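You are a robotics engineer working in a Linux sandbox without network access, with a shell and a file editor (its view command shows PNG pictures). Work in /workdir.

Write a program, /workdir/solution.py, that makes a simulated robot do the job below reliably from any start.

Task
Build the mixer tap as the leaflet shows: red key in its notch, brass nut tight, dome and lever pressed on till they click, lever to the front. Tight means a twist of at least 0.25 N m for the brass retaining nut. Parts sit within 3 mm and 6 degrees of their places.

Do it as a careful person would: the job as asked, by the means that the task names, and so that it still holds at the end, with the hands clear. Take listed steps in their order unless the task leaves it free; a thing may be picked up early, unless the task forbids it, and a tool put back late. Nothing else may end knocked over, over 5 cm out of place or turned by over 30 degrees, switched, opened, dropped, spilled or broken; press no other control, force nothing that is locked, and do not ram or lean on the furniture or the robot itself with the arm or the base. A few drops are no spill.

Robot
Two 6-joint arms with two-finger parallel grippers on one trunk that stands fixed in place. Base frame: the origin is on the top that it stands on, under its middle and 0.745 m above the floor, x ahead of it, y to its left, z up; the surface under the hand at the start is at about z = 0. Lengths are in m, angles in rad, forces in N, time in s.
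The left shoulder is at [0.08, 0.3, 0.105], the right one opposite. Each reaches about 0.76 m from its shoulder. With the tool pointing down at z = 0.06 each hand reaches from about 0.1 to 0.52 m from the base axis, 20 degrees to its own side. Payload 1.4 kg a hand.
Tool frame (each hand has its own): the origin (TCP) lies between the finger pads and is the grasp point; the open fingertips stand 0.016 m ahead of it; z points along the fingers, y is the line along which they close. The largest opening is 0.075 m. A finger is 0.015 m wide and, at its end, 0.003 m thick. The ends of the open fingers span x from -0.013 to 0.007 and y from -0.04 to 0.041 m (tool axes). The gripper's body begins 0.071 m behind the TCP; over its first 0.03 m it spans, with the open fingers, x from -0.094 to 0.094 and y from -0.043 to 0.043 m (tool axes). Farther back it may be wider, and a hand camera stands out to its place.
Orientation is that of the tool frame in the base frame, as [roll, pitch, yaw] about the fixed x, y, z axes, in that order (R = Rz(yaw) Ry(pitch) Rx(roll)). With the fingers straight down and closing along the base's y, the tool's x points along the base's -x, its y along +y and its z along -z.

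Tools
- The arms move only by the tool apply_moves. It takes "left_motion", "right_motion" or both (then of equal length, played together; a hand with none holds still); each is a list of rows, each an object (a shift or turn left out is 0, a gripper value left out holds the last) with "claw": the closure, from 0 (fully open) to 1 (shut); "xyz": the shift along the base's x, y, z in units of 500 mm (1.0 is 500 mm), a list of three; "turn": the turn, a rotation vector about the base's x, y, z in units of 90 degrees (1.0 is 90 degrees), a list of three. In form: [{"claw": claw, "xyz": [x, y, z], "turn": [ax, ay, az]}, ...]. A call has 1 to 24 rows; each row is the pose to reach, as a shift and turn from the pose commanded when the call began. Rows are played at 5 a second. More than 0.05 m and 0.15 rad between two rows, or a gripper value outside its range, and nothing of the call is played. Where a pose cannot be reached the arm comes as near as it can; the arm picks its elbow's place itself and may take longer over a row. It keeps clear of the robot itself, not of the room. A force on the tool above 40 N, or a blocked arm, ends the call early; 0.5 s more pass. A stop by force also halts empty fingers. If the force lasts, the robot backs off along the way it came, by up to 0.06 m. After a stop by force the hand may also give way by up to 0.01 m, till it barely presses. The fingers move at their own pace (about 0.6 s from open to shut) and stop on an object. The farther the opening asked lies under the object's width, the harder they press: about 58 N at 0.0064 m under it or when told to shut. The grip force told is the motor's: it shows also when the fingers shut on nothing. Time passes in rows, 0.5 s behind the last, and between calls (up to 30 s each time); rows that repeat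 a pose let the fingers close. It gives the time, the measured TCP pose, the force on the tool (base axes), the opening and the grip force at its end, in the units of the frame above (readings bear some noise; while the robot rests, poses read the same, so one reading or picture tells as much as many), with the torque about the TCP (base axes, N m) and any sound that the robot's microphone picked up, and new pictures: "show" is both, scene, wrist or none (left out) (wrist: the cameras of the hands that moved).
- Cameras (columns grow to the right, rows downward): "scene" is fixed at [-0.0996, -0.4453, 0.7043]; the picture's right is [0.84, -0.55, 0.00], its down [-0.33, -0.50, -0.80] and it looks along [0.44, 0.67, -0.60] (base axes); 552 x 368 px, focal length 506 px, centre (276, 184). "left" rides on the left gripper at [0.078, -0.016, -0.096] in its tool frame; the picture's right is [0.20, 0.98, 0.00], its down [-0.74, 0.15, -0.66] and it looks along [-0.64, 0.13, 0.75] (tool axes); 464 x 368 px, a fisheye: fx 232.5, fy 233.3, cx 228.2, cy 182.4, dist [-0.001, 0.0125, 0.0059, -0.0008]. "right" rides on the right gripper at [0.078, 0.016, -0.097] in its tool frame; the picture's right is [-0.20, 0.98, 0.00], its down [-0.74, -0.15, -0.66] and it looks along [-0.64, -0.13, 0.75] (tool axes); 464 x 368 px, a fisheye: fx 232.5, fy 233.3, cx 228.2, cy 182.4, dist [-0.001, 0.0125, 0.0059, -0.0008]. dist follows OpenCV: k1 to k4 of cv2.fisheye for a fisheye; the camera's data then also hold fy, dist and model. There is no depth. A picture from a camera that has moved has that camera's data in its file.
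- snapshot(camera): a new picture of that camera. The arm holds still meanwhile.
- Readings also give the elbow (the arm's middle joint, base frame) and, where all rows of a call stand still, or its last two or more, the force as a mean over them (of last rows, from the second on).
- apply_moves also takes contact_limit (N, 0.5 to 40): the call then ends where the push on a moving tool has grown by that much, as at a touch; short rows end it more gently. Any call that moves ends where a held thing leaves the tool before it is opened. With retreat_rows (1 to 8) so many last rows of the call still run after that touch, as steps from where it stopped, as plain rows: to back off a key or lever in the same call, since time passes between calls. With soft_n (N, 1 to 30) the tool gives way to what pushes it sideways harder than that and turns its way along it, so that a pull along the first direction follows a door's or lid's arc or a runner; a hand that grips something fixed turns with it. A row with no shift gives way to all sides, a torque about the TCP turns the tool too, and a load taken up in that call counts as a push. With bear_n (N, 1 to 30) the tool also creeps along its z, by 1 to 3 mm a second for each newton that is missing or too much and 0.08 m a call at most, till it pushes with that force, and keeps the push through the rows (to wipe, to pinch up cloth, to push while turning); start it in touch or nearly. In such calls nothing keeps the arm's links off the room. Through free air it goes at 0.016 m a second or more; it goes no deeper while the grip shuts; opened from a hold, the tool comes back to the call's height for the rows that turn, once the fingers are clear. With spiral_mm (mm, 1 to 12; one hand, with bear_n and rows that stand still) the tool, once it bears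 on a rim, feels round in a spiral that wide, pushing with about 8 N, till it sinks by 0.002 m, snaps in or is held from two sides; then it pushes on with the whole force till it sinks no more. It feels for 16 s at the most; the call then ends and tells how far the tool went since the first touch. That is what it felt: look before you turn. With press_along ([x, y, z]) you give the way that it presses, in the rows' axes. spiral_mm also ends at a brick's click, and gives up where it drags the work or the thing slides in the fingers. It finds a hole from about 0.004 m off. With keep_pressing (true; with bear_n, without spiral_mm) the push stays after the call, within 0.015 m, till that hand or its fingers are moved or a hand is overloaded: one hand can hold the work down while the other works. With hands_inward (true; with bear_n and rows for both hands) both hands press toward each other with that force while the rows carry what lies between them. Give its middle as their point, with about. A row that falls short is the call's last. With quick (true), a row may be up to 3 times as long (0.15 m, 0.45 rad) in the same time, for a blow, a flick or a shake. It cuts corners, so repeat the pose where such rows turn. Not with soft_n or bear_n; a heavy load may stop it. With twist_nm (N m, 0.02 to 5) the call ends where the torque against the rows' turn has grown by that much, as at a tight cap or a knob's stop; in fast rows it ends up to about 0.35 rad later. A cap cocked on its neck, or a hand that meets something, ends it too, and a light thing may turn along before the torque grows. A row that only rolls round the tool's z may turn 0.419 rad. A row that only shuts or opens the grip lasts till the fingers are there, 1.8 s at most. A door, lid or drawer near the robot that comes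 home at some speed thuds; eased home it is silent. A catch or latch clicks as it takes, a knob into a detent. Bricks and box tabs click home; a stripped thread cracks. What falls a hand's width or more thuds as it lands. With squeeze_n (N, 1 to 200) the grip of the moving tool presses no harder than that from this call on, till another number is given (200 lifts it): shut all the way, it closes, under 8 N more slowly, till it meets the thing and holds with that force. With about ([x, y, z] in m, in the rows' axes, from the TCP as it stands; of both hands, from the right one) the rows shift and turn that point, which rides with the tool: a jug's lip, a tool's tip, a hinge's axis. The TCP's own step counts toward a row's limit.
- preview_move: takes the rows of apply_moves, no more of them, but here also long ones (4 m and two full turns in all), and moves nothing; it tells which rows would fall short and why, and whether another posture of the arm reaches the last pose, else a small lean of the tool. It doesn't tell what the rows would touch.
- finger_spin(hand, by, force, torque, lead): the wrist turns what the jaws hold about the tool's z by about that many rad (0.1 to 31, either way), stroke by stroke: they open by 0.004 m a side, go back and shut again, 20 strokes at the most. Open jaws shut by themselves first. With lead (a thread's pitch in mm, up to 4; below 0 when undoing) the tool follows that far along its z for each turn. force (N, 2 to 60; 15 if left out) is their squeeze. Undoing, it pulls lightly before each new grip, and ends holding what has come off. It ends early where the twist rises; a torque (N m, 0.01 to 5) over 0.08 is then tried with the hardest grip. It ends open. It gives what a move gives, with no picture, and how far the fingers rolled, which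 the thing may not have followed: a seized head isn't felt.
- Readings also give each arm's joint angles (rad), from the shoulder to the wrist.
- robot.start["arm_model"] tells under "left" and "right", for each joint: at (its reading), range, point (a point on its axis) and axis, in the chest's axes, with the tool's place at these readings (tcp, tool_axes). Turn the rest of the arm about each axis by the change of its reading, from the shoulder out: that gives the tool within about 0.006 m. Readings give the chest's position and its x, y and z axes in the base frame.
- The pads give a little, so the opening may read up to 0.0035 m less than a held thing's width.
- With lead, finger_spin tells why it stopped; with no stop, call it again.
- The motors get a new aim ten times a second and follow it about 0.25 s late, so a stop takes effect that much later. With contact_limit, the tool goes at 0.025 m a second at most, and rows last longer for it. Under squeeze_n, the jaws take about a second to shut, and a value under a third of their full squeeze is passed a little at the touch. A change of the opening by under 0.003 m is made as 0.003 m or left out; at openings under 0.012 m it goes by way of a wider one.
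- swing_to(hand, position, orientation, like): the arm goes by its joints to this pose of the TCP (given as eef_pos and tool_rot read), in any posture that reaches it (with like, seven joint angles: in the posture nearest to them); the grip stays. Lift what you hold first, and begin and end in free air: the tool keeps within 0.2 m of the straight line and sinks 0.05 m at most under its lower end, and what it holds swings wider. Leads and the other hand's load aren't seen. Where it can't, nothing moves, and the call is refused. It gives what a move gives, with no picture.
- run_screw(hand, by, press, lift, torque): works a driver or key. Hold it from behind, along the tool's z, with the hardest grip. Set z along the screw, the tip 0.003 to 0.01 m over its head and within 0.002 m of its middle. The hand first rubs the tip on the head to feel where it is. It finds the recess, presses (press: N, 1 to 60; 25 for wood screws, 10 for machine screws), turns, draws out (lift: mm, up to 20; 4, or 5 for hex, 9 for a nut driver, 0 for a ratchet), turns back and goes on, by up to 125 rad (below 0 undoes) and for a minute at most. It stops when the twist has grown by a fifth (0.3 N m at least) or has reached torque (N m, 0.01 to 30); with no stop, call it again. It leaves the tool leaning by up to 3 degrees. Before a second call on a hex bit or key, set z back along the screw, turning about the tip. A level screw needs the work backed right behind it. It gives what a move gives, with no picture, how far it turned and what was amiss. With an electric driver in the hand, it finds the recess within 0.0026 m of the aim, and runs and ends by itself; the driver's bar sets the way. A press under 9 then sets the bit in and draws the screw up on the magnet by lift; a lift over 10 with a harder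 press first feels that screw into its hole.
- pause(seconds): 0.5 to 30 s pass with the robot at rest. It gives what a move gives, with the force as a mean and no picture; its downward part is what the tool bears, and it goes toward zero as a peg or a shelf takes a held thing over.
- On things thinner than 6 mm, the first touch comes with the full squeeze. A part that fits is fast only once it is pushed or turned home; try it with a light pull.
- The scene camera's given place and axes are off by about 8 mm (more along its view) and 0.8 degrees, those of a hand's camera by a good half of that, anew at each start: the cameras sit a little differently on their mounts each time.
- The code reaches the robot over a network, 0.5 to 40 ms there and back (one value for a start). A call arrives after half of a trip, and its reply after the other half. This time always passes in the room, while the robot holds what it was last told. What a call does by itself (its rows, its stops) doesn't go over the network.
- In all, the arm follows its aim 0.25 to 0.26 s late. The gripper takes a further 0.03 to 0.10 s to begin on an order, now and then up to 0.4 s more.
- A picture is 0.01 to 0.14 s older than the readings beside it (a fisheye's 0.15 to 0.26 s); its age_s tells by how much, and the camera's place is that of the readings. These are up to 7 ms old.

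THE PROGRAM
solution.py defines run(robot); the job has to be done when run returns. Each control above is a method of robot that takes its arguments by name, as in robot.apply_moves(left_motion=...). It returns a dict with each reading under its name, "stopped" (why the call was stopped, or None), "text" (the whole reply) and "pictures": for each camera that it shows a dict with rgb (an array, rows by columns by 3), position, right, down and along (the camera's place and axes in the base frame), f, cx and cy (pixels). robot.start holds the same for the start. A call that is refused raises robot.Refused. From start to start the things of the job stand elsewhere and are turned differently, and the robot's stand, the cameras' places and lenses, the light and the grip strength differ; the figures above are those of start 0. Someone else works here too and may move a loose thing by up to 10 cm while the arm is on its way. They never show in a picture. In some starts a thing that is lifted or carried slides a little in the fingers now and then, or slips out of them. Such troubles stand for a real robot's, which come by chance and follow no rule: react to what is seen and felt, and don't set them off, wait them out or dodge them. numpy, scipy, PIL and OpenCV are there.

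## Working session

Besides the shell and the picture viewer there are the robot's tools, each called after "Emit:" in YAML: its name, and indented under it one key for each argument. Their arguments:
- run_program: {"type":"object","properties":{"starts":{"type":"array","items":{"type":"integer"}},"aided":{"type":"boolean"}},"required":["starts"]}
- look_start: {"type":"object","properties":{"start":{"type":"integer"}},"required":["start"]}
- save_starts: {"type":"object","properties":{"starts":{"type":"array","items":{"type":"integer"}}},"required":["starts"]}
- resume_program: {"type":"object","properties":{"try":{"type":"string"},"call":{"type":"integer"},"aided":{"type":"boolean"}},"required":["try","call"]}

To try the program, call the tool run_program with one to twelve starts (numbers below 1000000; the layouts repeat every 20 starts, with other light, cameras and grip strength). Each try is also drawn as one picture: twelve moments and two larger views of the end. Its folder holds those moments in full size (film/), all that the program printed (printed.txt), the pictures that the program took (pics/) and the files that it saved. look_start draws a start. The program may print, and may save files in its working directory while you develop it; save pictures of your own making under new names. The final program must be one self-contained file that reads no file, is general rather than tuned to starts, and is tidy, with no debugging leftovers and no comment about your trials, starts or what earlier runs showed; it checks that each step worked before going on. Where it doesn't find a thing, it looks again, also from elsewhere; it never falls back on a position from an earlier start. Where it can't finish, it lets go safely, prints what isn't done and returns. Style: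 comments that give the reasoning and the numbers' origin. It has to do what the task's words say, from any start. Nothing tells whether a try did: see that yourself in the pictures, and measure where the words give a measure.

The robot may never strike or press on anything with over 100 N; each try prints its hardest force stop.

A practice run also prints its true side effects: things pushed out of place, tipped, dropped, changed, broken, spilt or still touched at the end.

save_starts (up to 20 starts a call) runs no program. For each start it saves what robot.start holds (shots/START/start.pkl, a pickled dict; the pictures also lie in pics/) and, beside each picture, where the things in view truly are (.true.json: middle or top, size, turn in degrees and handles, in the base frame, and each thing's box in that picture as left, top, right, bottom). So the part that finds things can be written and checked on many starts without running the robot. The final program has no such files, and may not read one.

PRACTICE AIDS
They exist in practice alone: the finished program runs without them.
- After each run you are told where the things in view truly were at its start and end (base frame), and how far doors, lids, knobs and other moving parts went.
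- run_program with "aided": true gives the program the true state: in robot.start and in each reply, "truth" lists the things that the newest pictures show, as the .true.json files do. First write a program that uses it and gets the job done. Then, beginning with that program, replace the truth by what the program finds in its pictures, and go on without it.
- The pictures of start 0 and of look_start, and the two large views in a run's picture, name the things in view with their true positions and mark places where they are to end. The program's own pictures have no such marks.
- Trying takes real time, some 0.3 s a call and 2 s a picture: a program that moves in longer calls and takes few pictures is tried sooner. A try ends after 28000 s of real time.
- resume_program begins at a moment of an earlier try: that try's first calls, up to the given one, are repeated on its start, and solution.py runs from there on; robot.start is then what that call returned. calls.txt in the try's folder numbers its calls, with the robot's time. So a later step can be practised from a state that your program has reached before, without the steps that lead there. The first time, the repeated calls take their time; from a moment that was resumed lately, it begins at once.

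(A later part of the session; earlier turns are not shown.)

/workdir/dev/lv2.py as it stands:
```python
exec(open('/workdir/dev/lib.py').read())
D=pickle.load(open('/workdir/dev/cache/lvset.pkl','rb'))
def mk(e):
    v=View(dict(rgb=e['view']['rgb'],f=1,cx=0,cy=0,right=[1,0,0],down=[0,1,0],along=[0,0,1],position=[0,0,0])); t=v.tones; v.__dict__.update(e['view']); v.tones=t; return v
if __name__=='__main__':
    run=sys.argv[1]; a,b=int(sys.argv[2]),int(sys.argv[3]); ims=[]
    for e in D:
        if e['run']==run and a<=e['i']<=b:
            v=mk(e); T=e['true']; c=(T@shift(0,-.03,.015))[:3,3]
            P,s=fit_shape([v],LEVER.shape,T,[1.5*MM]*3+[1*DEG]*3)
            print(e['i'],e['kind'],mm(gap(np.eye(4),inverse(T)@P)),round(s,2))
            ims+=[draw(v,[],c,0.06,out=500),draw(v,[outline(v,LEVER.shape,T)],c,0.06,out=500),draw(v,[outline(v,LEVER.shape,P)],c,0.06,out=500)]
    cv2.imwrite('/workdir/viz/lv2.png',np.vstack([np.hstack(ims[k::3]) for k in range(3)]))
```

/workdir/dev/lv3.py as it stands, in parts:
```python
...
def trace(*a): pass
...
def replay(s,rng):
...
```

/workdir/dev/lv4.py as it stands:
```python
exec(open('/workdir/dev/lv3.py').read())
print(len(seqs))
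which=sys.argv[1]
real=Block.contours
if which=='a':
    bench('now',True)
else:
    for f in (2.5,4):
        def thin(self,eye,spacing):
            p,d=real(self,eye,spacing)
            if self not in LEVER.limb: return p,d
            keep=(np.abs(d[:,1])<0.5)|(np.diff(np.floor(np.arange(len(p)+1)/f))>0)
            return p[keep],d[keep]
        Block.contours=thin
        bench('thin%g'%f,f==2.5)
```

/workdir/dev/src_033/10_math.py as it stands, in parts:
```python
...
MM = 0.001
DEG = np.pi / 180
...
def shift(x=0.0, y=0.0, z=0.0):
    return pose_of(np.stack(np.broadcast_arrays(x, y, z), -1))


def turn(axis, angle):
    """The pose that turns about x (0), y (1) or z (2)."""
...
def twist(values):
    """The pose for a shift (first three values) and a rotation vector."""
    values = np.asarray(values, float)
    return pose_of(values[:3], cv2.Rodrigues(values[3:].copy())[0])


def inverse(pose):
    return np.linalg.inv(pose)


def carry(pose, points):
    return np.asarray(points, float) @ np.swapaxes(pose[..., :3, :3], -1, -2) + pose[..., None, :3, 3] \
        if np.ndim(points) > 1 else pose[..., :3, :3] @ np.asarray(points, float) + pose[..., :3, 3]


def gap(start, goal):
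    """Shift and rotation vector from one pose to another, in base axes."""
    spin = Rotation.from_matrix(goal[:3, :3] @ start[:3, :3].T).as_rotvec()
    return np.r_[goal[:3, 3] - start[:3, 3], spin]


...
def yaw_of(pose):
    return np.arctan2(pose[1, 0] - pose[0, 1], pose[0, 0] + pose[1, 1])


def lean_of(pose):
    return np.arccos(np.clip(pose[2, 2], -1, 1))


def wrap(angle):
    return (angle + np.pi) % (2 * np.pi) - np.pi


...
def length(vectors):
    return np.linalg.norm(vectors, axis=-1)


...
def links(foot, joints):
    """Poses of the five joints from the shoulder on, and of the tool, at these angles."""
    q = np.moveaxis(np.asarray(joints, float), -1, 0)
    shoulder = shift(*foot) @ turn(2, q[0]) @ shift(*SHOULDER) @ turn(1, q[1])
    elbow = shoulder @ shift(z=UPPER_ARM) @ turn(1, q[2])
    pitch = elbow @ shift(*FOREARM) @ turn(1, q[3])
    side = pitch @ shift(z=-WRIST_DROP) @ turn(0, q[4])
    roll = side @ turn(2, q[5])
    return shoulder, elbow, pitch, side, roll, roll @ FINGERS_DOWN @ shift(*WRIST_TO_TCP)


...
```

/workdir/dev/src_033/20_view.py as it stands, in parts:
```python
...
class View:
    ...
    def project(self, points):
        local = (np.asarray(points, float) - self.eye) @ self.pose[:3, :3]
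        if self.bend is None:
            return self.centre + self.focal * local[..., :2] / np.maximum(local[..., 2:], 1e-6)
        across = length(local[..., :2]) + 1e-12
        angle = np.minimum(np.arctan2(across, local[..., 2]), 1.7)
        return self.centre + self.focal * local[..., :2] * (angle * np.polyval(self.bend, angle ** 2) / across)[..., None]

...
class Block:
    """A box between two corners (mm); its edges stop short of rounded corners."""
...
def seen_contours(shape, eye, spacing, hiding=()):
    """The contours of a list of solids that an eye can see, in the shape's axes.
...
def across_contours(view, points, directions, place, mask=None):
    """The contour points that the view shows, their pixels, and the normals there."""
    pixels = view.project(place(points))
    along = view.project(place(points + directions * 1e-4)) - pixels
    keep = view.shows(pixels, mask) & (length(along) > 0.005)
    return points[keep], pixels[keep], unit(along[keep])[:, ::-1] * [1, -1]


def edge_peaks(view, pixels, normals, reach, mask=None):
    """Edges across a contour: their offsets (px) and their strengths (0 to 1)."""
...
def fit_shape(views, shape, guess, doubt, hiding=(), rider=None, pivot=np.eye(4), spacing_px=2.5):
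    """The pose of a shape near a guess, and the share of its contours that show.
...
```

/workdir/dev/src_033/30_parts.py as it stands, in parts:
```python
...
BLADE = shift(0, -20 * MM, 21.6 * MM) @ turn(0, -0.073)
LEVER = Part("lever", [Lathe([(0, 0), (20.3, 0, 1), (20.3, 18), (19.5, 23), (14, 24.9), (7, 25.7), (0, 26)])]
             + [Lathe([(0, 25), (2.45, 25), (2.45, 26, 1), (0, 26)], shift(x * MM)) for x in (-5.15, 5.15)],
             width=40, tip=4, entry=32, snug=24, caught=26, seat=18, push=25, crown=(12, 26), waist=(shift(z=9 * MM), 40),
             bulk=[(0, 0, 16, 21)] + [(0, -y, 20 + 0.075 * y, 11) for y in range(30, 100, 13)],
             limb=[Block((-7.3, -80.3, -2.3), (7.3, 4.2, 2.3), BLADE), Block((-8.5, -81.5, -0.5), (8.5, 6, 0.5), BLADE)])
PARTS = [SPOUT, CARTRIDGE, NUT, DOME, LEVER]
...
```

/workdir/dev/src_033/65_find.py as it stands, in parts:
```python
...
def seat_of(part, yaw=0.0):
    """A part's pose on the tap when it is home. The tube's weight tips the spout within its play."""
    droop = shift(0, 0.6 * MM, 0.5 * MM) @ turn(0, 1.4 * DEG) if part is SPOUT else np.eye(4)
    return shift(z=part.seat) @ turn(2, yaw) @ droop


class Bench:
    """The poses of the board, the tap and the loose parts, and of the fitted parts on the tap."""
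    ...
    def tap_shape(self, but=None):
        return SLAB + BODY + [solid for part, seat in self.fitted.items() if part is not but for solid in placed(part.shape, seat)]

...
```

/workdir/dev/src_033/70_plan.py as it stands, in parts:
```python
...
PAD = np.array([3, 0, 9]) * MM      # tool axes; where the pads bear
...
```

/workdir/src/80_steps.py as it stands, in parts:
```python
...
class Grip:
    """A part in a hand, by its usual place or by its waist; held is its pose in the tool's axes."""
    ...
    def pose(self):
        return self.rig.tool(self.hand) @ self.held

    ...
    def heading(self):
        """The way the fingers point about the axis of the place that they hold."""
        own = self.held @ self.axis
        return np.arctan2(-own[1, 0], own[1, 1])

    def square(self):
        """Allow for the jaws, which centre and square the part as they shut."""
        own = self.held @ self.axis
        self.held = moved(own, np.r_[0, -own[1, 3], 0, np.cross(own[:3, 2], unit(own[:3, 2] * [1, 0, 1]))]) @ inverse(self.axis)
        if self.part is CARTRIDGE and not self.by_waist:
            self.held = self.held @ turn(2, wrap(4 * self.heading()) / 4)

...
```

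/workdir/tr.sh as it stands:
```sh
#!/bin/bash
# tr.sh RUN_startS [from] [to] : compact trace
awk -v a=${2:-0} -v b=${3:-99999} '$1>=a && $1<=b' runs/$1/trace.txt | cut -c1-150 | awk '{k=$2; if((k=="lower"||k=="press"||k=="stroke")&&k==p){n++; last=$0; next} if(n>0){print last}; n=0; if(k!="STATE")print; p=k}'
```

```bash
cd /workdir; ./tr.sh 035_start49 1016 1066 | head -40; OMP_NUM_THREADS=1 python3 dev/lv2.py 035_start49 1029 1045
```

```text
1020 see lever [-10.6 -5.5 0.7 0 0 3.8] 0.45 T([0.313, -0.09, 0.025], 94.0, 0, 0.009)
1023 see lever [-0.5 0.1 0.7 0 0 -0] 0.48 T([0.313, -0.09, 0.025], 94.0, 0, 0.009)
1025 see lever [0.1 0.3 -0 0 0 -0.2] 0.51 T([0.313, -0.09, 0.025], 94.0, 0, 0.009)
1030 held [3.1 0.1 1.1 -0.1 -3.5 -0.1] 0.51 T([0.311, -0.088, 0.068], 93.0, 1, 0.051)
1032 held [0.1 0 0 0.3 4.7 0.7] 0.45 T([0.277, 0.179, 0.23], 106.0, 3, 0.211)
1032 see tap [4 0.4 -4.8 -0.5 0.4 -0.2] 0.55
1036 held [1.8 -0 1.8 0.2 -0.7 0.4] 0.42 T([0.279, 0.184, 0.207], 106.0, 1, 0.191)
1036 see tap [-0.4 -0.6 0.1 -0.1 -0 -0.2] 0.54
1038 held [0.5 -0.1 -0.1 -0.1 -0.9 -0.1] 0.41 T([0.28, 0.184, 0.203], 107.0, 1, 0.187)
1038 see tap [0.3 0.7 -0.1 0 0.2 0.2] 0.54
1042 lower [0.3 0.7 34.7 0.3 -0.1 0] [0 -1.7 1.2] T([0.28, 0.184, 0.199], 107.0, 2, 0.182)
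1047 lower [-0.4 0.2 26.2 -0.4 0.5 -0] [-1.3 1.8 3.1] T([0.281, 0.185, 0.191], 107.0, 1, 0.174)
1048 held [-1.9 0 -2.5 -0.2 1.3 -0.3] 0.46 T([0.281, 0.185, 0.191], 107.0, 1, 0.174)
1048 setback the lever has slipped in the fingers on its way down
1066 tap [236.2 169.5 144.6 0.4 0.6 106.9] 0.44
1030 held [-0.2 -2.3  2.7 -0.8 -0.  -0. ] 0.58
1032 held [-1.  -4.  -0.5  4.6 -1.2 -0.6] 0.55
1036 held [-1.3 -3.5 -2.8  2.  -0.5 -0.8] 0.54
1038 held [-1.  -2.8 -2.2  2.8 -0.1 -0.9] 0.53
```

```bash
cd /workdir; sed -n 1,135p src/65_find.py
```

```text
# ---------------------------------------------------------------- what is where

def seat_of(part, yaw=0.0):
    """A part's pose on the tap when it is home. The tube's weight tips the spout within its play."""
    droop = shift(0, 0.6 * MM, 0.5 * MM) @ turn(0, 1.4 * DEG) if part is SPOUT else np.eye(4)
    return shift(z=part.seat) @ turn(2, yaw) @ droop


class Bench:
    """The poses of the board, the tap and the loose parts, and of the fitted parts on the tap."""

    def __init__(self):
        self.board = self.tap = None
        self.loose, self.fitted = {}, {}
        self.lost = set(PARTS)      # the parts that the last search did not find
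        self.dropped = set()        # and those that have left a hand, and may lie any way up
        self.first_views, self.first_places = [], []

    def tap_shape(self, but=None):
        return SLAB + BODY + [solid for part, seat in self.fitted.items() if part is not but for solid in placed(part.shape, seat)]

    def leaflet(self):
        """The leaflet counts as standing right behind the board, unless a part has rolled farther than that."""
        depths = [clearance([(LEAFLET, self.board)], carry(pose, part.skin), 0) for part, pose in self.loose.items()]
        return LEAFLET, self.board @ shift(-1.1 * min(depths + [0]))

    def fixtures(self):
        return [(ROOM, np.eye(4)), (KIT, self.board), self.leaflet()]

    def others(self, but):
        return [(part.shape, pose) for part, pose in self.loose.items() if part is not but]

    def things(self, but=None):
        return self.fixtures() + [(self.tap_shape(but), self.tap)] + self.others(but)

    def with_spout(self, yaw):
        """The bench as it will be with the spout on the tap at this yaw."""
        later = copy.copy(self)
        later.fitted = {**self.fitted, SPOUT: seat_of(SPOUT, yaw)}
        return later

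    def over_tap(self, pose):
        """Whether a pose is near the tap's axis, so that a part there is on the tap or above it."""
        return length((inverse(self.tap) @ pose)[:2, 3]) < 0.025

    def forget(self, part):
        """Strike a part off. Returns its pose, if it had one."""
        return self.tap @ self.fitted.pop(part) if part in self.fitted else self.loose.pop(part, None)

    def note(self, part, pose):
        """File a part's measured pose. It counts as loose unless it is square on the tap and far enough down."""
        self.forget(part)
        own = inverse(self.tap) @ pose
        square = self.over_tap(pose) and lean_of(own) < 6 * DEG and (part not in (CARTRIDGE, LEVER) or abs(yaw_of(own)) < 8 * DEG)
        if not square or own[2, 3] > part.caught:
            self.loose[part] = pose
        elif part is SPOUT:
            self.fitted[part] = seat_of(part, yaw_of(own))
        else:
            self.fitted[part] = shift(z=max(own[2, 3], part.seat)) @ turn(2, yaw_of(own) * (part is LEVER))

    def floor_at(self, points):
        """The height of the table, board, mat or slab under points (x, y)."""
        heights = np.zeros(np.shape(points)[:-1])
        for (block,), pose in ((BOARD, self.board), (MAT, self.board), (SLAB, self.tap)):
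            own = (points - pose[:2, 3]) @ pose[:2, :2]
            inside = ((own > block.low[:2]) & (own < block.high[:2])).all(-1)
            heights[inside] = pose[2, 3] + block.high[2]
        return heights


# ---------------------------------------------------------------- searching the pictures

# Of a thing's contours about half show as edges, and under a quarter where it is not.
SEEN, PLAIN = 0.28, 0.39
FALLEN = 40 * DEG   # a part that leans more is out of reach of its usual grasps
CELL = 1.5 * MM     # about what a pixel covers in the survey's pictures
BALL = unit(np.array([corner for corner in itertools.product((-1.0, 0, 1), repeat=3) if any(corner)]))


def level_grid(centre, half, cell):
    """Points of a level rectangle, so many cells to either side of a centre."""
    steps = [np.arange(-count, count + 1) * cell for count in half]
    return centre + np.stack(np.broadcast_arrays(steps[0][:, None], steps[1], 0.0), -1)


def edge_field(view, grid):
    """The edges that a view shows on a grid, as complex numbers: strength (0 to 1) and twice the direction."""
    pixels = view.project(grid)
    tones = sample(view.tones, pixels)
    slopes = (cv2.Sobel(tones, cv2.CV_32F, 0, 1) + 1j * cv2.Sobel(tones, cv2.CV_32F, 1, 0)) / 8
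    field = (slopes ** 2).sum(-1) / ((np.abs(slopes) ** 2).sum(-1) + (0.035 * (tones[..., 0] + 25)) ** 2)
    shown = cv2.erode(view.shows(pixels).astype(np.uint8), np.ones((3, 3), np.uint8))
    real, imaginary = (cv2.GaussianBlur(-part * shown, (0, 0), 1) for part in (field.real, field.imag))
    return real + 1j * imaginary, shown


def votes(field, places, directions, reach):
    """How well a field's edges bear out contour points (cells from its middle), for each shift within reach."""
    windows = np.lib.stride_tricks.sliding_window_view(field, tuple(2 * np.array(reach) + 1))
    last = np.array(windows.shape[:2]) - 1
    cells = np.clip(np.rint(places + last / 2), 0, last).astype(int)
    weights = (unit(directions) @ [1, -1j]).astype(np.complex64) ** 2
    return np.tensordot(weights, windows[cells[:, 0], cells[:, 1]], 1).real / max(len(cells), 1)


def find_plate(views, block, height, yaws):
    """The pose of a block that lies flat somewhere in front of the robot, from the edges of its top."""
    centre, cell, reach = np.array([0.34, 0, height]), 2 * CELL, (70, 130)
    middle, half = (block.high + block.low) / 2, (block.high - block.low) / 2
    extent = np.abs(carry(turn(2, yaws), np.array([half, half * [1, -1, 1]])))[..., :2].max((0, 1))
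    fields, shown = zip(*(edge_field(view, level_grid(centre, reach + np.ceil(extent / cell), cell)) for view in views))
    field = np.sum(fields, 0) / (np.sum(shown, 0, np.float32) + 1)
    points, directions = block.contours(None, 0.01)
    top = points[:, 2] == block.high[2]
    scores = np.array([votes(field, carry(spin, points[top] - middle)[:, :2] / cell, carry(spin, directions[top])[:, :2], reach)
                       for spin in turn(2, yaws)])
    k, i, j = np.unravel_index(scores.argmax(), scores.shape)
    return pose_of(level_grid(centre, reach, cell)[i, j]) @ turn(2, yaws[k]) @ shift(-middle[0], -middle[1], -block.high[2])


def fit_tap(bench, views, guess):
    return fit_shape(best_views(views, guess[:3, 3])[:4], bench.tap_shape(SPOUT), guess, [3 * MM, 3 * MM, MM, 0, 0, DEG])


def find_tap(bench, views):
    """The tap's pose, and how much of it shows. Of the slab's two long sides, the body stands at the back."""
    slab = SLAB[0]
    plate = find_plate(views, slab, RIM_Z + slab.high[2], np.arange(0, 180, 1.5) * DEG)
    guesses = [plate, plate @ shift(y=slab.low[1] + slab.high[1]) @ turn(2, np.pi)]
    return max((fit_tap(bench, views, guess) for guess in guesses), key=support_of)
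```

```bash
cd /workdir; cat > dev/lv5.py <<'EOF'
"""lever relative to the tap in the same view"""
exec(open('/workdir/dev/lv3.py').read())
real=Block.contours
def use_thin(f):
    def thin(self,eye,spacing):
        p,d=real(self,eye,spacing)
        if self not in LEVER.limb: return p,d
        keep=(np.abs(d[:,1])<0.5)|(np.diff(np.floor(np.arange(len(p)+1)/f))>0)
        return p[keep],d[keep]
    Block.contours=thin
b=Bench(); b.fitted={p:seat_of(p) for p in PARTS[:4]}
import os
f='/workdir/dev/cache/lvtap.pkl'
if not os.path.exists(f):
    taps={}
    for s in seqs:
        e=s[-1]
        if e['true'][2,3]>0.17 and length(e['true'][:2,3]-e['tap'][:2,3])<0.02:
            T=e['tap']
            for d in (3*MM,1.5*MM): T,sup=fit_shape([e['v']],b.tap_shape(),T,[d]*3+[.3*DEG,.3*DEG,.5*DEG],[(LEVER.shape,e['true'])])
            taps[e['run'],e['i']]=(T,sup)
    pickle.dump(taps,open(f,'wb'))
taps=pickle.load(open(f,'rb'))
seqs=[s for s in seqs if (s[-1]['run'],s[-1]['i']) in taps and taps[s[-1]['run'],s[-1]['i']][1]>0.4]
def rel(tag,show=False):
    rng=np.random.default_rng(1); X=[]
    for s in seqs:
        r=replay(s,rng)[-1]; e=s[-1]; T=taps[e['run'],e['i']][0]
        te=(inverse(e['tap'])@T); te=np.r_[te[:3,3],0,0,yaw_of(te)]
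        away=np.sign(carry(inverse(e['true']),e['v'].eye)[1])   # +1: blade points away from the camera
        x=r[:6]-te; x[1]*=-away; te[1]*=-away
        X.append(np.r_[x,r[6],away])
        if show: print(e['run'],e['i'],away,mm(x),'%.2f'%r[6],'tap',mm(te[:3]))
    X=np.array(X)
    for a in (-1,1):
        Y=X[X[:,7]==a]; print(tag,'away' if a>0 else 'toward',len(Y),'median',mm(np.median(Y,0)[:6]),'rms',mm(np.sqrt((Y**2).mean(0))[:6]),'80%',mm(np.percentile(np.abs(Y),80,axis=0)[:6]),'sup',np.percentile(Y[:,6],[0,10,50]).round(2),flush=True)
EOF
cat > dev/lv6.py <<'EOF'
exec(open('/workdir/dev/lv5.py').read())
use_thin(3); rel('thin3',True)
EOF
export OMP_NUM_THREADS=1; time python3 dev/lv6.py
```

```text
027_start1 437 1.0 [ 0.2  0.2  0.8 -0.1  0.  -0.6] 0.51 tap [-0.6  3.4  0.4]
027_start11 415 -1.0 [-0.8  2.9 -1.4 -0.7  0.  -1. ] 0.51 tap [-0.2  0.4  0.5]
027_start12 456 1.0 [ 0.6 -0.7 -0.1 -0.4  0.  -0.7] 0.59 tap [-1.8  2.7 -1.1]
027_start18 505 1.0 [ 0.2 -3.4  0.3 -2.6  0.   5.3] 0.49 tap [ 2.5  2.1 -1.2]
027_start3 489 -1.0 [ 1.1 -0.5  1.   0.3  0.  -0.6] 0.52 tap [-0.   1.6 -0.8]
027_start5 441 1.0 [ 0.6 -2.6  1.   2.2  0.   3.4] 0.46 tap [ 2.   1.2 -1.5]
027_start9 451 1.0 [ 0.   0.1  1.8  0.2  0.  -0. ] 0.59 tap [-2.1  2.9 -3. ]
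031_start21 411 1.0 [ 0.2  0.2  1.8 -2.   0.  -0.2] 0.51 tap [-0.7  3.6  0.3]
031_start22 425 1.0 [ 0.6 -0.1  1.9 -0.7  0.   0.3] 0.59 tap [ 0.3  0.8 -1.4]
031_start23 422 -1.0 [-0.8  0.5  0.8 -0.3  0.  -0.2] 0.50 tap [ 0.6  2.  -0.8]
031_start24 574 1.0 [ 0.2  1.   1.3  1.2  0.  -0.5] 0.58 tap [-0.8  1.7 -0.3]
031_start25 506 1.0 [ 1.3 -0.9  0.1 -0.4  0.   1.1] 0.59 tap [-0.3  2.1 -0.9]
031_start26 625 -1.0 [-0.4 -0.7  1.4 -0.1  0.   0.7] 0.48 tap [ 1.3  2.6 -1.3]
031_start28 485 -1.0 [0.5 0.2 0.4 1.  0.  0.3] 0.36 tap [ 0.2  1.8 -0. ]
031_start29 469 1.0 [-0.2  1.2 -0.9 -0.8  0.  -0.2] 0.53 tap [-1.1  1.7 -2.3]
031_start30 403 1.0 [-0.2 -0.7  0.6 -0.4  0.  -0.1] 0.71 tap [-1.8  2.2  0.6]
031_start31 411 -1.0 [ 0.7  6.3 -2.4  1.1  0.  -0.4] 0.48 tap [ 0.4 -0.2  0.5]
032_start37 850 1.0 [-0.2 -4.1  1.2 -2.2  0.  -1.1] 0.46 tap [ 0.9  3.4 -1.1]
032_start38 1191 1.0 [-2.3 -6.   4.2  2.4  0.   0.6] 0.49 tap [ 1.3  2.  -1.2]
032_start40 903 -1.0 [-2.4 -0.1  0.7 -0.4  0.  -0.3] 0.50 tap [ 1.7  2.  -0.3]
034_start44 492 1.0 [-0.2 -0.   0.6  1.6  0.   0.5] 0.61 tap [-0.4  1.9  0.8]
034_start46 520 -1.0 [-1.1  0.2  0.9 -0.6  0.  -0. ] 0.54 tap [ 1.2 -0.1 -0.1]
034_start47 526 1.0 [ 1.7 -1.9  0.1  0.6  0.   2.4] 0.43 tap [ 0.9  3.1 -0.7]
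034_start48 427 1.0 [ 1.4  1.2 -1.3  0.3  0.   0.5] 0.38 tap [-0. -0.  2.]
034_start49 412 1.0 [-0.4  1.3 -1.6 -2.4  0.  -0.1] 0.40 tap [-1.1  2.8 -2.6]
035_start44 636 1.0 [-0.9  0.6 -0.6 -0.2  0.  -0.8] 0.54 tap [0.9 2.4 0.9]
035_start45 635 -1.0 [-1.7  3.7  0.3 -1.1  0.  -0.1] 0.43 tap [2.1 0.4 2.8]
035_start45 733 -1.0 [ 2.6  2.9 -1.2  0.3  0.   3.6] 0.40 tap [0.6 1.1 2.5]
035_start49 461 1.0 [-0.  -3.6 -1.2  2.8  0.   0.3] 0.43 tap [-1.2  4.3 -1.8]
035_start49 723 1.0 [  0.2  -3.  -30.6  32.    0.   -0.7] 0.36 tap [-1.8  1.7 -2.1]
035_start49 862 1.0 [ 2.4  3.7 -1.5 -1.3  0.   1.9] 0.42 tap [-0.4 -0.2  3. ]
035_start49 1038 1.0 [  0.5  -8.4 -33.2  31.9   0.    0.6] 0.44 tap [-0.7  2.5 -2.4]
035_start50 705 1.0 [ 0.9  0.   0.6 -0.2  0.  -0.4] 0.62 tap [-1.2  2.9  1.1]
035_start51 625 -1.0 [-2.1  1.2 -0.9 -1.4  0.  -1.9] 0.50 tap [1.1 0.1 1. ]
035_start53 456 -1.0 [ 1.5 -0.4 -0.3  0.3  0.   0.4] 0.48 tap [-1.   0.6  2.1]
035_start53 554 -1.0 [0.  0.5 0.7 0.4 0.  0.4] 0.49 tap [0.6 0.4 1.6]
thin3 toward 13 median [-0.4  0.5  0.4 -0.1  0.  -0.1] rms [1.4 2.4 1.1 0.7 0.  1.2] 80% [1.9 2.9 1.3 1.  0.  0.9] sup [0.36 0.41 0.49]
thin3 away 23 median [ 0.2 -0.1  0.3 -0.2  0.  -0. ] rms [1.  2.9 9.5 9.5 0.  1.6] 80% [1.1 3.5 1.8 2.4 0.  1.1] sup [0.36 0.41 0.51]
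real	4m0.370s
user	3m52.489s
sys	0m5.541s
```

```bash
cd /workdir; cat > dev/lv7.py <<'EOF'
"""where do edges lie relative to the lever model's contours? (poses fitted from the truth)"""
exec(open('/workdir/dev/lv5.py').read())
use_thin(3); print(D[0]['raw'])
import collections
H=collections.defaultdict(list); grid=np.arange(-3,3.01,0.25)
good=[]
for s in seqs:
    for e in s[2:]:
        if e['tilt']>2: continue
        v=e['v']; T=e['true']
        P,sup=fit_shape([v],LEVER.shape,T,[1.5*MM,2*MM,1.5*MM,1.5*DEG,.7*DEG,1*DEG])
        if sup<0.45: continue
        good.append((e['run'],e['i'],P))
        eye=carry(inverse(P),v.eye); cls='away' if eye[1]>0 else 'toward'
        pts,dirs=seen_contours(LEVER.shape,eye,2.5*length(eye)/v.focal[0])
        pts,pix,nor=across_contours(v,pts,dirs,lambda p:carry(P,p))
        off,st=edge_peaks(v,pix,nor,7)
        q=pts/MM; b=carry(inverse(BLADE),pts)/MM; r=np.hypot(q[:,0],q[:,1])
        for k in range(len(q)):
            if abs(r[k]-20.3)<.1 and q[k,2]<.05: n,c='bottom ring',[0,0,13]
            elif r[k]<20.4 and r[k]>20.2 and q[k,2]<18.1: n,c='wall',[0,0,q[k,2]]
            elif r[k]<8 and q[k,2]>25.8 and abs(np.hypot(abs(q[k,0])-5.15,q[k,1])-2.45)<.1: n,c='dots',[np.sign(q[k,0])*5.15,0,26]
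            elif r[k]<20.35 and abs(abs(b[k,0])-7.3)>.01 and abs(abs(b[k,0])-8.5)>.01 and q[k,2]>18: n,c='shoulder' if r[k]>17 else 'top',[0,0,13]
            elif b[k,1]<-80.2: n,c='end %.1f %.1f'%(b[k,1],b[k,2]) if abs(b[k,0])<7 else 'end side',carry(BLADE,np.array([0,-.07,0]))/MM
            else: n,c='side %.1f %.1f %s'%(abs(b[k,0]),b[k,2],'far' if b[k,1]<-40 else 'near'),carry(BLADE,np.array([0,b[k,1],b[k,2]])*MM)/MM
            sg=np.sign((pix[k]-v.project(carry(P,np.array(c)*MM)))@nor[k]); sc=length(eye-pts[k])/v.focal[0]/MM
            H[cls,n].append((st[k][None]*np.exp(-.5*((grid[:,None]-sg*sc*off[k][None])/.2)**2)).max(1))
print(len(good)); pickle.dump(good,open('/workdir/dev/cache/lvgood.pkl','wb'))
print(' '*34,' '.join('%4.1f'%g for g in grid[::1]))
for k in sorted(H):
    if len(H[k])>40: print('%-28s %5d'%(' '.join(k),len(H[k])),' '.join('%4d'%(100*x) for x in np.mean(H[k],0)))
EOF
export OMP_NUM_THREADS=1; time python3 dev/lv7.py
```

```text
{'name': 'tap lever', 'centre': [0.287, -0.083, 0.025], 'size': [0.041, 0.122, 0.031], 'yaw': -90.0, 'tilt': 0, 'foot_top_z': [0.009, 0.04]}
125
                                   -3.0 -2.8 -2.5 -2.2 -2.0 -1.8 -1.5 -1.2 -1.0 -0.8 -0.5 -0.2  0.0  0.2  0.5  0.8  1.0  1.2  1.5  1.8  2.0  2.2  2.5  2.8  3.0
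away bottom ring              3358    6    6    6    7    7    7    5    4    4    6   16   33   39   23    9    5    4    4    4    4    4    4    4    4    4
away dots                     1578   11   13   15   18   17   14   11    7    5    8   17   28   34   29   19   11    7    6    6    7    9   10   10   10    9
away end -80.3 2.3             628    1    1    1    1    0    1    1    0    0    1    5   19   43   42   18    5    2    0    0    1    1    2    4    5    6
away end side                  642    3    3    4    5    5    4    3    4    6    6    6    9   12   13   10    9    9   11   11    8    5    4    5    4    3
away shoulder                  707    7    8    7    5    5    6    8    8    9   13   22   32   39   30   15    7    3    2    2    1    1    1    1    1    1
away side 7.3 -2.3 far         519   11   11   11   12   12   13   16   14    9   11   16   22   26   28   24   17   14   11    8    6    4    2    2    2    2
away side 7.3 -2.3 near        571    9   14   13   12   16   22   23   18   12   11   16   23   28   27   22   18   15   12   11    9    5    4    5    6    5
away side 7.3 2.3 far         1200    1    2    4    7    7    6    5    4    6    9   15   27   37   31   17   10    8    9   11   12   10    7    5    4    3
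away side 7.3 2.3 near        1546    2    2    2    3    4    5    5    5    8   14   20   30   41   34   18   10   10   11   14   15   13    9    5    3    3
away side 8.5 -0.5 far        1086    6    6    7    9   11   10   10    9    7    8   14   26   37   37   23   10    5    3    3    3    2    2    3    4    4
away side 8.5 -0.5 near       1262    9   10   10   12   14   11    9   10   11   14   22   31   32   27   19   11    8    7    5    3    3    4    4    3    2
away side 8.5 0.5 far         1167    5    7    8    9    9   11    9    7    8   13   28   42   38   23   10    4    3    3    3    3    4    4    4    3    2
away side 8.5 0.5 near        1385    5    8    9   11   13   14   14   12   11   17   27   35   34   24   15    8    5    5    5    5    4    3    3    3    3
away top                      1945    8    9   11   11   11   12   11    8    7    9   16   25   32   29   20    9    4    2    2    2    3    3    4    5    6
away wall                      588    9    9   10   11   12   13   15   14   10    8   13   26   35   33   24   15   10    5    2    2    2    2    1    1    1
toward bottom ring            1366    6    7    8    8    8    8    9    9    9   10   15   27   33   23   10    5    5    5    5    5    4    5    5    4    4
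toward dots                    914   11   14   17   19   19   17   14   10    8   11   20   31   36   30   21   14    9    8    9   10   12   12   12   13   13
toward end -80.3 -2.3          188    0    0    0    0    2    7   17   24   34   44   43   53   67   36   48   38   34   19    8    3    1    0    0    0    0
toward end -80.3 2.3           217    0    0    0    1    2    3    4    5    7    7    7   16   39   44   46   49   45   49   46   41   20    3    0    0    0
toward end -81.5 -0.5          168    0    0    0    2   16   36   34   45   52   59   66   67   59   34   23   16    8    4    3    2    1    0    1    0    0
toward end -81.5 0.5           182    0    0    0    0    3   15   39   41   50   50   67   56   78   59   28   17   11    7    6    4    2    0    0    0    0
toward end side                261    0    0    0    2    6   13   19   18   23   28   34   37   39   38   33   30   25   22   17   13    6    1    0    0    0
toward shoulder                322    7    9    9    9    8   10   11    9   10   16   24   32   35   26   16    9    4    3    2    3    3    2    2    2    2
toward side 7.3 -2.3 far       408    0    1    4   10   14   19   28   36   37   35   36   47   48   35   43   48   37   34   41   40   23   10    4    1    0
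toward side 7.3 -2.3 near      483    6   13   22   26   21   21   29   34   31   28   29   32   33   30   31   32   27   24   26   25   22   19   16   12    7
toward side 7.3 1.5 near        83    1    1    0    1    3    4    4    7   12   14   14   21   31   35   27   21   20   19   12    8    7    8   10   13   16
toward side 7.3 2.3 far        766    0    0    0    2    4    5    8   13   23   31   32   50   61   39   38   44   36   29   23   19   14    8    2    0    0
toward side 7.3 2.3 near       842    2    4    6    7    8    7    7   11   16   22   34   49   52   38   33   38   37   29   21   19   20   19   13    9    6
toward side 8.5 -0.5 far       629    0    0    2    8   19   28   32   34   39   49   45   42   57   45   30   30   27   21   18   15   10    5    2    0    0
toward side 8.5 -0.5 near      715    7   11   15   21   25   26   29   38   42   41   37   39   44   38   26   20   15   11    8    8   10   11   10    8    5
toward side 8.5 0.5 far        730    0    1    3    8   17   29   31   34   44   43   37   47   63   45   31   33   19   11   12   12   10    7    4    1    0
toward side 8.5 0.5 near       813    5    7   11   18   22   24   31   38   45   47   40   42   46   39   27   18   11    9    9    7    7    8    8    8    5
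toward top                    1476    8    9   10   12   12   10    8    8    9    8   11   23   37   38   26   15    9    7    7    8    8    8    9    8    8
toward wall                    258    9   10   12   14   19   21   17   11    9    8   11   22   35   39   27   13    9    7    5    5    4    2    2    2    3
real	0m19.478s
user	0m18.150s
sys	0m1.209s
```

```bash
cd /workdir; cat > dev/lv8.py <<'EOF'
exec(open('/workdir/dev/lv5.py').read())
O=dict(anchor=False,joint=1,slide=1.5,piv=5,zd=0.7,nloose=2,floor=False,spin=.4,rounds=1)
def replay(s,rng):
    P0=P=s[0]['true']@twist(rng.normal(size=6)*[1.5*MM,1.5*MM,1*MM,0,0,1.5*DEG]); vs=[]
    for e,doubt in zip(s,(4*MM,2*MM,1.5*MM)):
        vs.append(e['v'])
        if O['floor']: P=shift(z=P0[2,3]-P[2,3])@P
        P,sup=fit_shape(vs[-O['nloose']:],LEVER.shape,P,[doubt,doubt,O['zd']*doubt if not O['floor'] else O['floor']*MM,0,0,2.5*DEG])
    rig=FR(); rig.t=s[2]['v'].tool
    g=Grip(rig,None,LEVER,inverse(rig.t)@P); g.square(); first=g.held; vs=[]
    for e in s[3:]:
        rig.t=e['v'].tool; vs.append(e['v'])
        before=first if O['anchor'] else g.held
        pivot=shift(z=carry(inverse(before),PAD)[2])@turn(2,g.heading())
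        doubt=[O['slide']*MM,0.3*MM,O['slide']*MM,.4*DEG,O['piv']*DEG,O['spin']*DEG]
        if O['anchor'] and e is not s[-1]: continue
        g.held,sup=fit_shape(vs[-O['joint']:],LEVER.shape,before,doubt,(),lambda v:v.tool,pivot)
    # error of the hub's underside; the truth gives the middle of the box and the tilt's size only
    Q=g.pose(); mid=shift(0,-.0405,.0158); T=e['true']@mid
    d=gap(np.eye(4),inverse(T)@Q@mid)[:3]
    return [np.r_[d,lean_of(Q)-e['tilt']*DEG,0,wrap(yaw_of(Q)-yaw_of(T)),sup]]
def go(tag,**o):
    old=dict(O); O.update(o); rel('%-22s'%tag); O.update(old)
EOF
cat > dev/lv9.py <<'EOF'
exec(open('/workdir/dev/lv8.py').read())
if sys.argv[1]=='a':
    go('now'); go('anchor',anchor=True); go('anchor joint',anchor=True,joint=4); go('floor anchor joint',anchor=True,joint=4,floor=1.5,nloose=3)
    use_thin(6); go('t6'); go('t6 floor anchor joint',anchor=True,joint=4,floor=1.5,nloose=3)
else:
    use_thin(3); go('t3'); go('t3 anchor',anchor=True); go('t3 anchor joint',anchor=True,joint=4); go('t3 floor anchor joint',anchor=True,joint=4,floor=1.5,nloose=3);  go('t3 floor anchor',anchor=True,floor=1.5,nloose=3); go('t3 floor anchor 1mm',anchor=True,floor=1.5,nloose=3,slide=1,piv=3)
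EOF
export OMP_NUM_THREADS=1; (time python3 dev/lv9.py a > viz/a.txt) 2>&1 | grep real & python3 dev/lv9.py b > viz/b.txt; wait; cat viz/a.txt; cat viz/b.txt
```

```text
real	3m48.403s
now                    toward 13 median [-0.   1.3 -0.5 -0.2  0.  -0.1] rms [1.7 2.2 1.2 1.  0.  1.1] 80% [2.3 3.2 1.1 1.  0.  1.4] sup [0.33 0.45 0.51]
now                    away 23 median [-0.3 -0.3  0.  -0.4  0.  -0. ] rms [1.4 2.4 3.3 1.8 0.  1.6] 80% [2.  3.  3.8 2.2 0.  1.8] sup [0.37 0.4  0.57]
anchor                 toward 13 median [ 0.1  0.5 -0.5 -0.1  0.  -0.3] rms [1.6 3.  1.2 1.1 0.  0.8] 80% [2.1 4.1 1.1 1.2 0.  0.9] sup [0.32 0.35 0.49]
anchor                 away 23 median [-0.5 -0.4 -0.7 -0.4  0.   0.1] rms [1.7 3.5 3.4 1.7 0.  1.7] 80% [2.  3.9 2.5 2.5 0.  1.9] sup [0.34 0.38 0.53]
anchor joint           toward 13 median [ 0.   1.2 -0.6 -0.3  0.  -0.1] rms [1.7 2.6 1.2 0.8 0.  1.1] 80% [2.3 3.8 1.3 0.8 0.  1.4] sup [0.36 0.42 0.46]
anchor joint           away 23 median [ 0.   0.1 -0.6 -0.4  0.  -0.2] rms [1.9 2.7 2.8 1.5 0.  1.6] 80% [2.3 2.8 3.3 2.  0.  1.8] sup [0.33 0.36 0.51]
floor anchor joint     toward 13 median [ 0.   1.  -0.5 -0.2  0.  -0.2] rms [1.7 2.8 1.3 0.7 0.  1.1] 80% [2.3 4.2 1.1 0.7 0.  1.1] sup [0.35 0.42 0.47]
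floor anchor joint     away 23 median [-0.  -0.1 -0.5 -0.5  0.  -0.3] rms [1.7 2.6 2.9 1.6 0.  1.5] 80% [2.1 2.8 4.  2.1 0.  2. ] sup [0.34 0.4  0.51]
t6                     toward 13 median [-0.6  0.4  0.4  0.1  0.  -0.1] rms [1.3 1.7 0.9 1.  0.  1.1] 80% [1.9 2.6 1.  1.  0.  1. ] sup [0.36 0.43 0.49]
t6                     away 23 median [0.2 0.1 0.6 0.4 0.  0.2] rms [1.1 2.3 1.5 1.5 0.  1.5] 80% [1.2 3.2 1.7 1.9 0.  1.1] sup [0.38 0.39 0.48]
t6 floor anchor joint  toward 13 median [-0.6  0.4  0.5  0.1  0.   0. ] rms [1.3 1.9 0.8 0.8 0.  0.9] 80% [1.6 2.7 0.9 1.  0.  0.9] sup [0.37 0.4  0.48]
t6 floor anchor joint  away 23 median [ 0.2  0.2  0.8 -0.1  0.  -0.2] rms [0.9 1.5 1.1 1.1 0.  1.4] 80% [1.  2.  1.3 1.5 0.  1.1] sup [0.38 0.42 0.48]
t3                     toward 13 median [-0.4  0.5  0.4 -0.1  0.  -0.1] rms [1.4 2.4 1.1 0.7 0.  1.2] 80% [1.9 2.9 1.3 1.  0.  0.9] sup [0.36 0.41 0.49]
t3                     away 23 median [ 0.2 -0.   0.6 -0.2  0.   0.1] rms [1.  2.2 1.4 1.6 0.  1.5] 80% [1.2 3.  1.6 2.3 0.  1.1] sup [0.38 0.42 0.51]
t3 anchor              toward 13 median [-0.5  0.8  0.3 -0.2  0.  -0.4] rms [1.3 1.9 0.7 1.  0.  1.1] 80% [1.7 2.4 0.8 0.8 0.  0.8] sup [0.31 0.41 0.48]
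t3 anchor              away 23 median [-0.4 -0.5 -0.2 -0.3  0.   0.3] rms [1.2 2.2 2.3 2.2 0.  1.7] 80% [1.5 2.1 2.  2.4 0.  1.7] sup [0.36 0.37 0.48]
t3 anchor joint        toward 13 median [-0.5  0.7  0.3  0.   0.  -0.2] rms [1.5 2.1 1.  1.1 0.  1.2] 80% [2.  2.7 1.1 1.3 0.  0.6] sup [0.38 0.4  0.46]
t3 anchor joint        away 23 median [ 0.1  0.2  0.4 -0.1  0.  -0.1] rms [1.1 1.5 1.6 1.6 0.  1.6] 80% [1.3 1.9 1.5 2.1 0.  1.7] sup [0.33 0.41 0.49]
t3 floor anchor joint  toward 13 median [-0.3  1.  -0.1  0.2  0.  -0.1] rms [1.3 2.1 1.  1.1 0.  0.9] 80% [1.7 2.7 0.8 1.3 0.  0.7] sup [0.38 0.39 0.45]
t3 floor anchor joint  away 23 median [ 0.1  0.3  0.5 -0.2  0.  -0.2] rms [1.2 2.5 1.8 1.5 0.  1.5] 80% [1.5 2.3 1.4 1.8 0.  1.7] sup [0.34 0.4  0.48]
t3 floor anchor        toward 13 median [-0.4  0.7  0.2 -0.1  0.  -0.3] rms [1.2 2.  1.3 1.4 0.  0.7] 80% [1.6 2.9 1.3 1.8 0.  0.6] sup [0.31 0.35 0.48]
t3 floor anchor        away 23 median [-0.3 -1.1  0.3 -0.2  0.  -0. ] rms [1.2 2.5 2.1 2.  0.  1.6] 80% [1.6 2.2 1.9 2.6 0.  1.6] sup [0.34 0.37 0.48]
t3 floor anchor 1mm    toward 13 median [-0.3  0.8  0.2  0.   0.  -0.4] rms [1.2 2.4 1.4 1.3 0.  0.7] 80% [1.5 3.2 1.4 1.8 0.  0.7] sup [0.31 0.36 0.47]
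t3 floor anchor 1mm    away 23 median [-0.3 -0.6  0.  -0.2  0.  -0. ] rms [1.3 2.5 2.4 2.2 0.  1.5] 80% [1.6 1.9 2.6 2.1 0.  1.6] sup [0.22 0.34 0.47]
```

```bash
cd /workdir; python3 - <<'EOF'
import glob,collections
tot=collections.defaultdict(list)
for f in sorted(glob.glob('runs/03[1245]_start*/trace.txt')):
    cur=None; n=0; low=0
    for l in open(f):
        w=l.split()
        if len(w)<3 or not w[0].isdigit(): continue
        if w[1]=='plan': cur=w[2]
        if w[1]=='dab': n+=1
        if w[1]=='STATE' and w[2]=='taken': n=0; low=1
        if low and (w[1]=='setback' or w[1]=='STATE' and w[2]=='in'):
            tot[cur].append('%s:%d%s'%(f.split('/')[1].replace('_start','.'),n,'X' if w[1]=='setback' else '')); low=0
for k,v in tot.items(): print(k,len(v),[x for x in v if not x.endswith(':0')])
EOF
cat > dev/lv9.py <<'EOF'
exec(open('/workdir/dev/lv8.py').read())
seqs=seqs*2
if sys.argv[1]=='a':
    use_thin(6); go('t6'); go('t6 floor',floor=1.5,nloose=3);  go('t6 n3 zd.3',zd=.3,nloose=3); go('t6 joint',joint=4)
else:
    use_thin(10); go('t10');  go('t10 floor',floor=1.5,nloose=3); use_thin(6); go('t6 1mm',slide=1,piv=3); go('t6 2mm',slide=2.5); go('t6 spin1',spin=1)
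EOF
export OMP_NUM_THREADS=1; (time python3 dev/lv9.py a > viz/a.txt) 2>&1 | grep real & python3 dev/lv9.py b > viz/b.txt; wait; cat viz/a.txt; cat viz/b.txt
```

```text
spout 46 ['031.23:2', '031.24:0X', '031.24:4', '031.25:1X', '031.27:1', '031.28:2', '031.29:2', '031.30:1', '032.32:1', '032.33:0X', '032.33:1', '032.35:0X', '032.35:0X', '032.36:0X', '032.36:1', '032.37:5', '032.38:0X', '032.38:1', '032.40:0X', '032.41:0X', '034.44:0X', '034.47:14X', '034.47:1', '034.48:1', '034.49:1', '035.45:1', '035.49:1', '035.50:0X', '035.50:6']
cartridge 38 ['031.23:6', '031.29:2', '032.33:0X', '032.35:0X', '032.38:0X', '032.40:0X', '032.42:0X', '032.43:0X', '035.50:0X']
nut 36 ['031.25:0X', '031.25:1', '031.26:0X', '031.26:0X', '031.26:7', '031.31:4', '032.34:0X', '032.36:0X', '032.37:0X', '032.38:5', '032.39:6', '032.41:0X', '032.43:3', '034.44:4', '034.47:2', '035.51:1']
dome 33 ['031.21:4', '031.22:1', '031.23:1', '031.25:1', '031.29:2', '032.36:2', '032.37:0X', '032.37:1', '032.38:0X', '032.38:6', '032.39:0X', '032.39:8', '032.40:0X', '032.40:2', '032.43:5', '034.46:1', '034.48:1', '035.44:1', '035.45:1', '035.49:3', '035.51:4', '035.53:1']
lever 42 ['031.28:6', '031.31:3', '032.36:0X', '032.40:0X', '032.43:0X', '032.43:0X', '032.43:0X', '032.43:0X', '032.43:0X', '032.43:0X', '032.43:0X', '032.43:0X', '034.47:9', '035.45:35X', '035.45:7', '035.49:27', '035.49:0X', '035.49:40X', '035.49:40X', '035.49:0X', '035.49:0X', '035.53:9']
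real	3m28.571s
t6                     toward 26 median [-0.5  0.3  0.2  0.1  0.  -0.1] rms [1.3 1.6 0.9 1.  0.  1.1] 80% [1.9 2.7 1.  1.1 0.  1.1] sup [0.36 0.42 0.49]
t6                     away 46 median [0.2 0.1 0.7 0.3 0.  0.2] rms [1.  2.2 1.4 1.5 0.  1.5] 80% [1.2 3.6 1.7 1.9 0.  1.1] sup [0.38 0.39 0.48]
t6 floor               toward 26 median [-0.6  0.4  0.5  0.1  0.   0. ] rms [1.3 1.6 0.8 1.  0.  0.9] 80% [1.8 2.6 0.9 1.  0.  0.7] sup [0.36 0.42 0.49]
t6 floor               away 46 median [ 0.2  0.1  0.6 -0.1  0.  -0.1] rms [1.  2.2 1.5 1.6 0.  1.4] 80% [1.2 2.7 1.6 1.9 0.  1.1] sup [0.35 0.39 0.48]
t6 n3 zd.3             toward 26 median [-0.5  0.4  0.6 -0.1  0.   0. ] rms [1.2 1.7 0.9 0.9 0.  0.8] 80% [1.6 2.6 1.1 0.9 0.  1. ] sup [0.36 0.4  0.49]
t6 n3 zd.3             away 46 median [ 0.2  0.1  0.7 -0.   0.   0. ] rms [1.  2.2 1.3 1.4 0.  1.4] 80% [1.2 2.7 1.6 1.8 0.  1.1] sup [0.37 0.39 0.49]
t6 joint               toward 26 median [-0.5  0.6  0.4  0.2  0.   0. ] rms [1.4 2.  0.8 0.8 0.  1.1] 80% [2.  2.6 1.  1.2 0.  0.9] sup [0.38 0.4  0.48]
t6 joint               away 46 median [ 0.2  0.5  0.6  0.2  0.  -0.1] rms [1.2 1.5 0.9 1.1 0.  1.5] 80% [1.3 1.3 1.3 1.5 0.  1.3] sup [0.39 0.43 0.5 ]
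t10                    toward 26 median [-0.5  0.3  0.3  0.1  0.  -0.2] rms [1.3 1.5 0.7 0.9 0.  1. ] 80% [1.7 2.5 1.1 1.  0.  0.9] sup [0.34 0.43 0.48]
t10                    away 46 median [0.2 0.1 0.8 0.3 0.  0.3] rms [1.4 2.3 1.4 1.4 0.  1.6] 80% [1.2 2.6 1.5 1.8 0.  1.8] sup [0.35 0.39 0.47]
t10 floor              toward 26 median [-0.5  0.4  0.4  0.1  0.  -0.1] rms [1.2 1.5 0.8 0.9 0.  0.8] 80% [1.6 2.3 1.  0.8 0.  0.9] sup [0.34 0.4  0.49]
t10 floor              away 46 median [0.2 0.2 0.8 0.1 0.  0.1] rms [1.1 2.5 1.9 1.7 0.  1.5] 80% [1.2 2.7 1.6 1.7 0.  1.4] sup [0.33 0.39 0.48]
t6 1mm                 toward 26 median [-0.7  0.4  0.3  0.2  0.  -0.1] rms [1.4 1.6 0.8 1.  0.  1.1] 80% [1.9 2.7 1.  1.  0.  1.1] sup [0.34 0.42 0.49]
t6 1mm                 away 46 median [ 0.3 -0.1  0.9  0.1  0.   0.1] rms [1.  2.2 1.6 1.5 0.  1.6] 80% [1.2 2.5 1.6 1.8 0.  1.4] sup [0.34 0.39 0.48]
t6 2mm                 toward 26 median [-0.6  0.6  0.1 -0.1  0.  -0.2] rms [1.4 1.8 0.9 1.1 0.  1.1] 80% [1.9 2.7 1.2 1.3 0.  1.1] sup [0.36 0.42 0.49]
t6 2mm                 away 46 median [0.2 0.1 0.6 0.2 0.  0.1] rms [1.1 1.6 1.4 1.7 0.  1.5] 80% [1.3 1.8 1.5 1.8 0.  1.2] sup [0.35 0.4  0.5 ]
t6 spin1               toward 26 median [-0.5  0.8  0.2  0.2  0.  -0.1] rms [1.6 1.9 0.8 0.9 0.  1.5] 80% [2.  3.3 1.2 1.  0.  1.1] sup [0.36 0.43 0.5 ]
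t6 spin1               away 46 median [0.2 0.1 1.  0.6 0.  0.3] rms [0.8 2.  1.4 1.3 0.  1.6] 80% [0.8 2.4 1.7 1.7 0.  1.5] sup [0.36 0.4  0.5 ]
```

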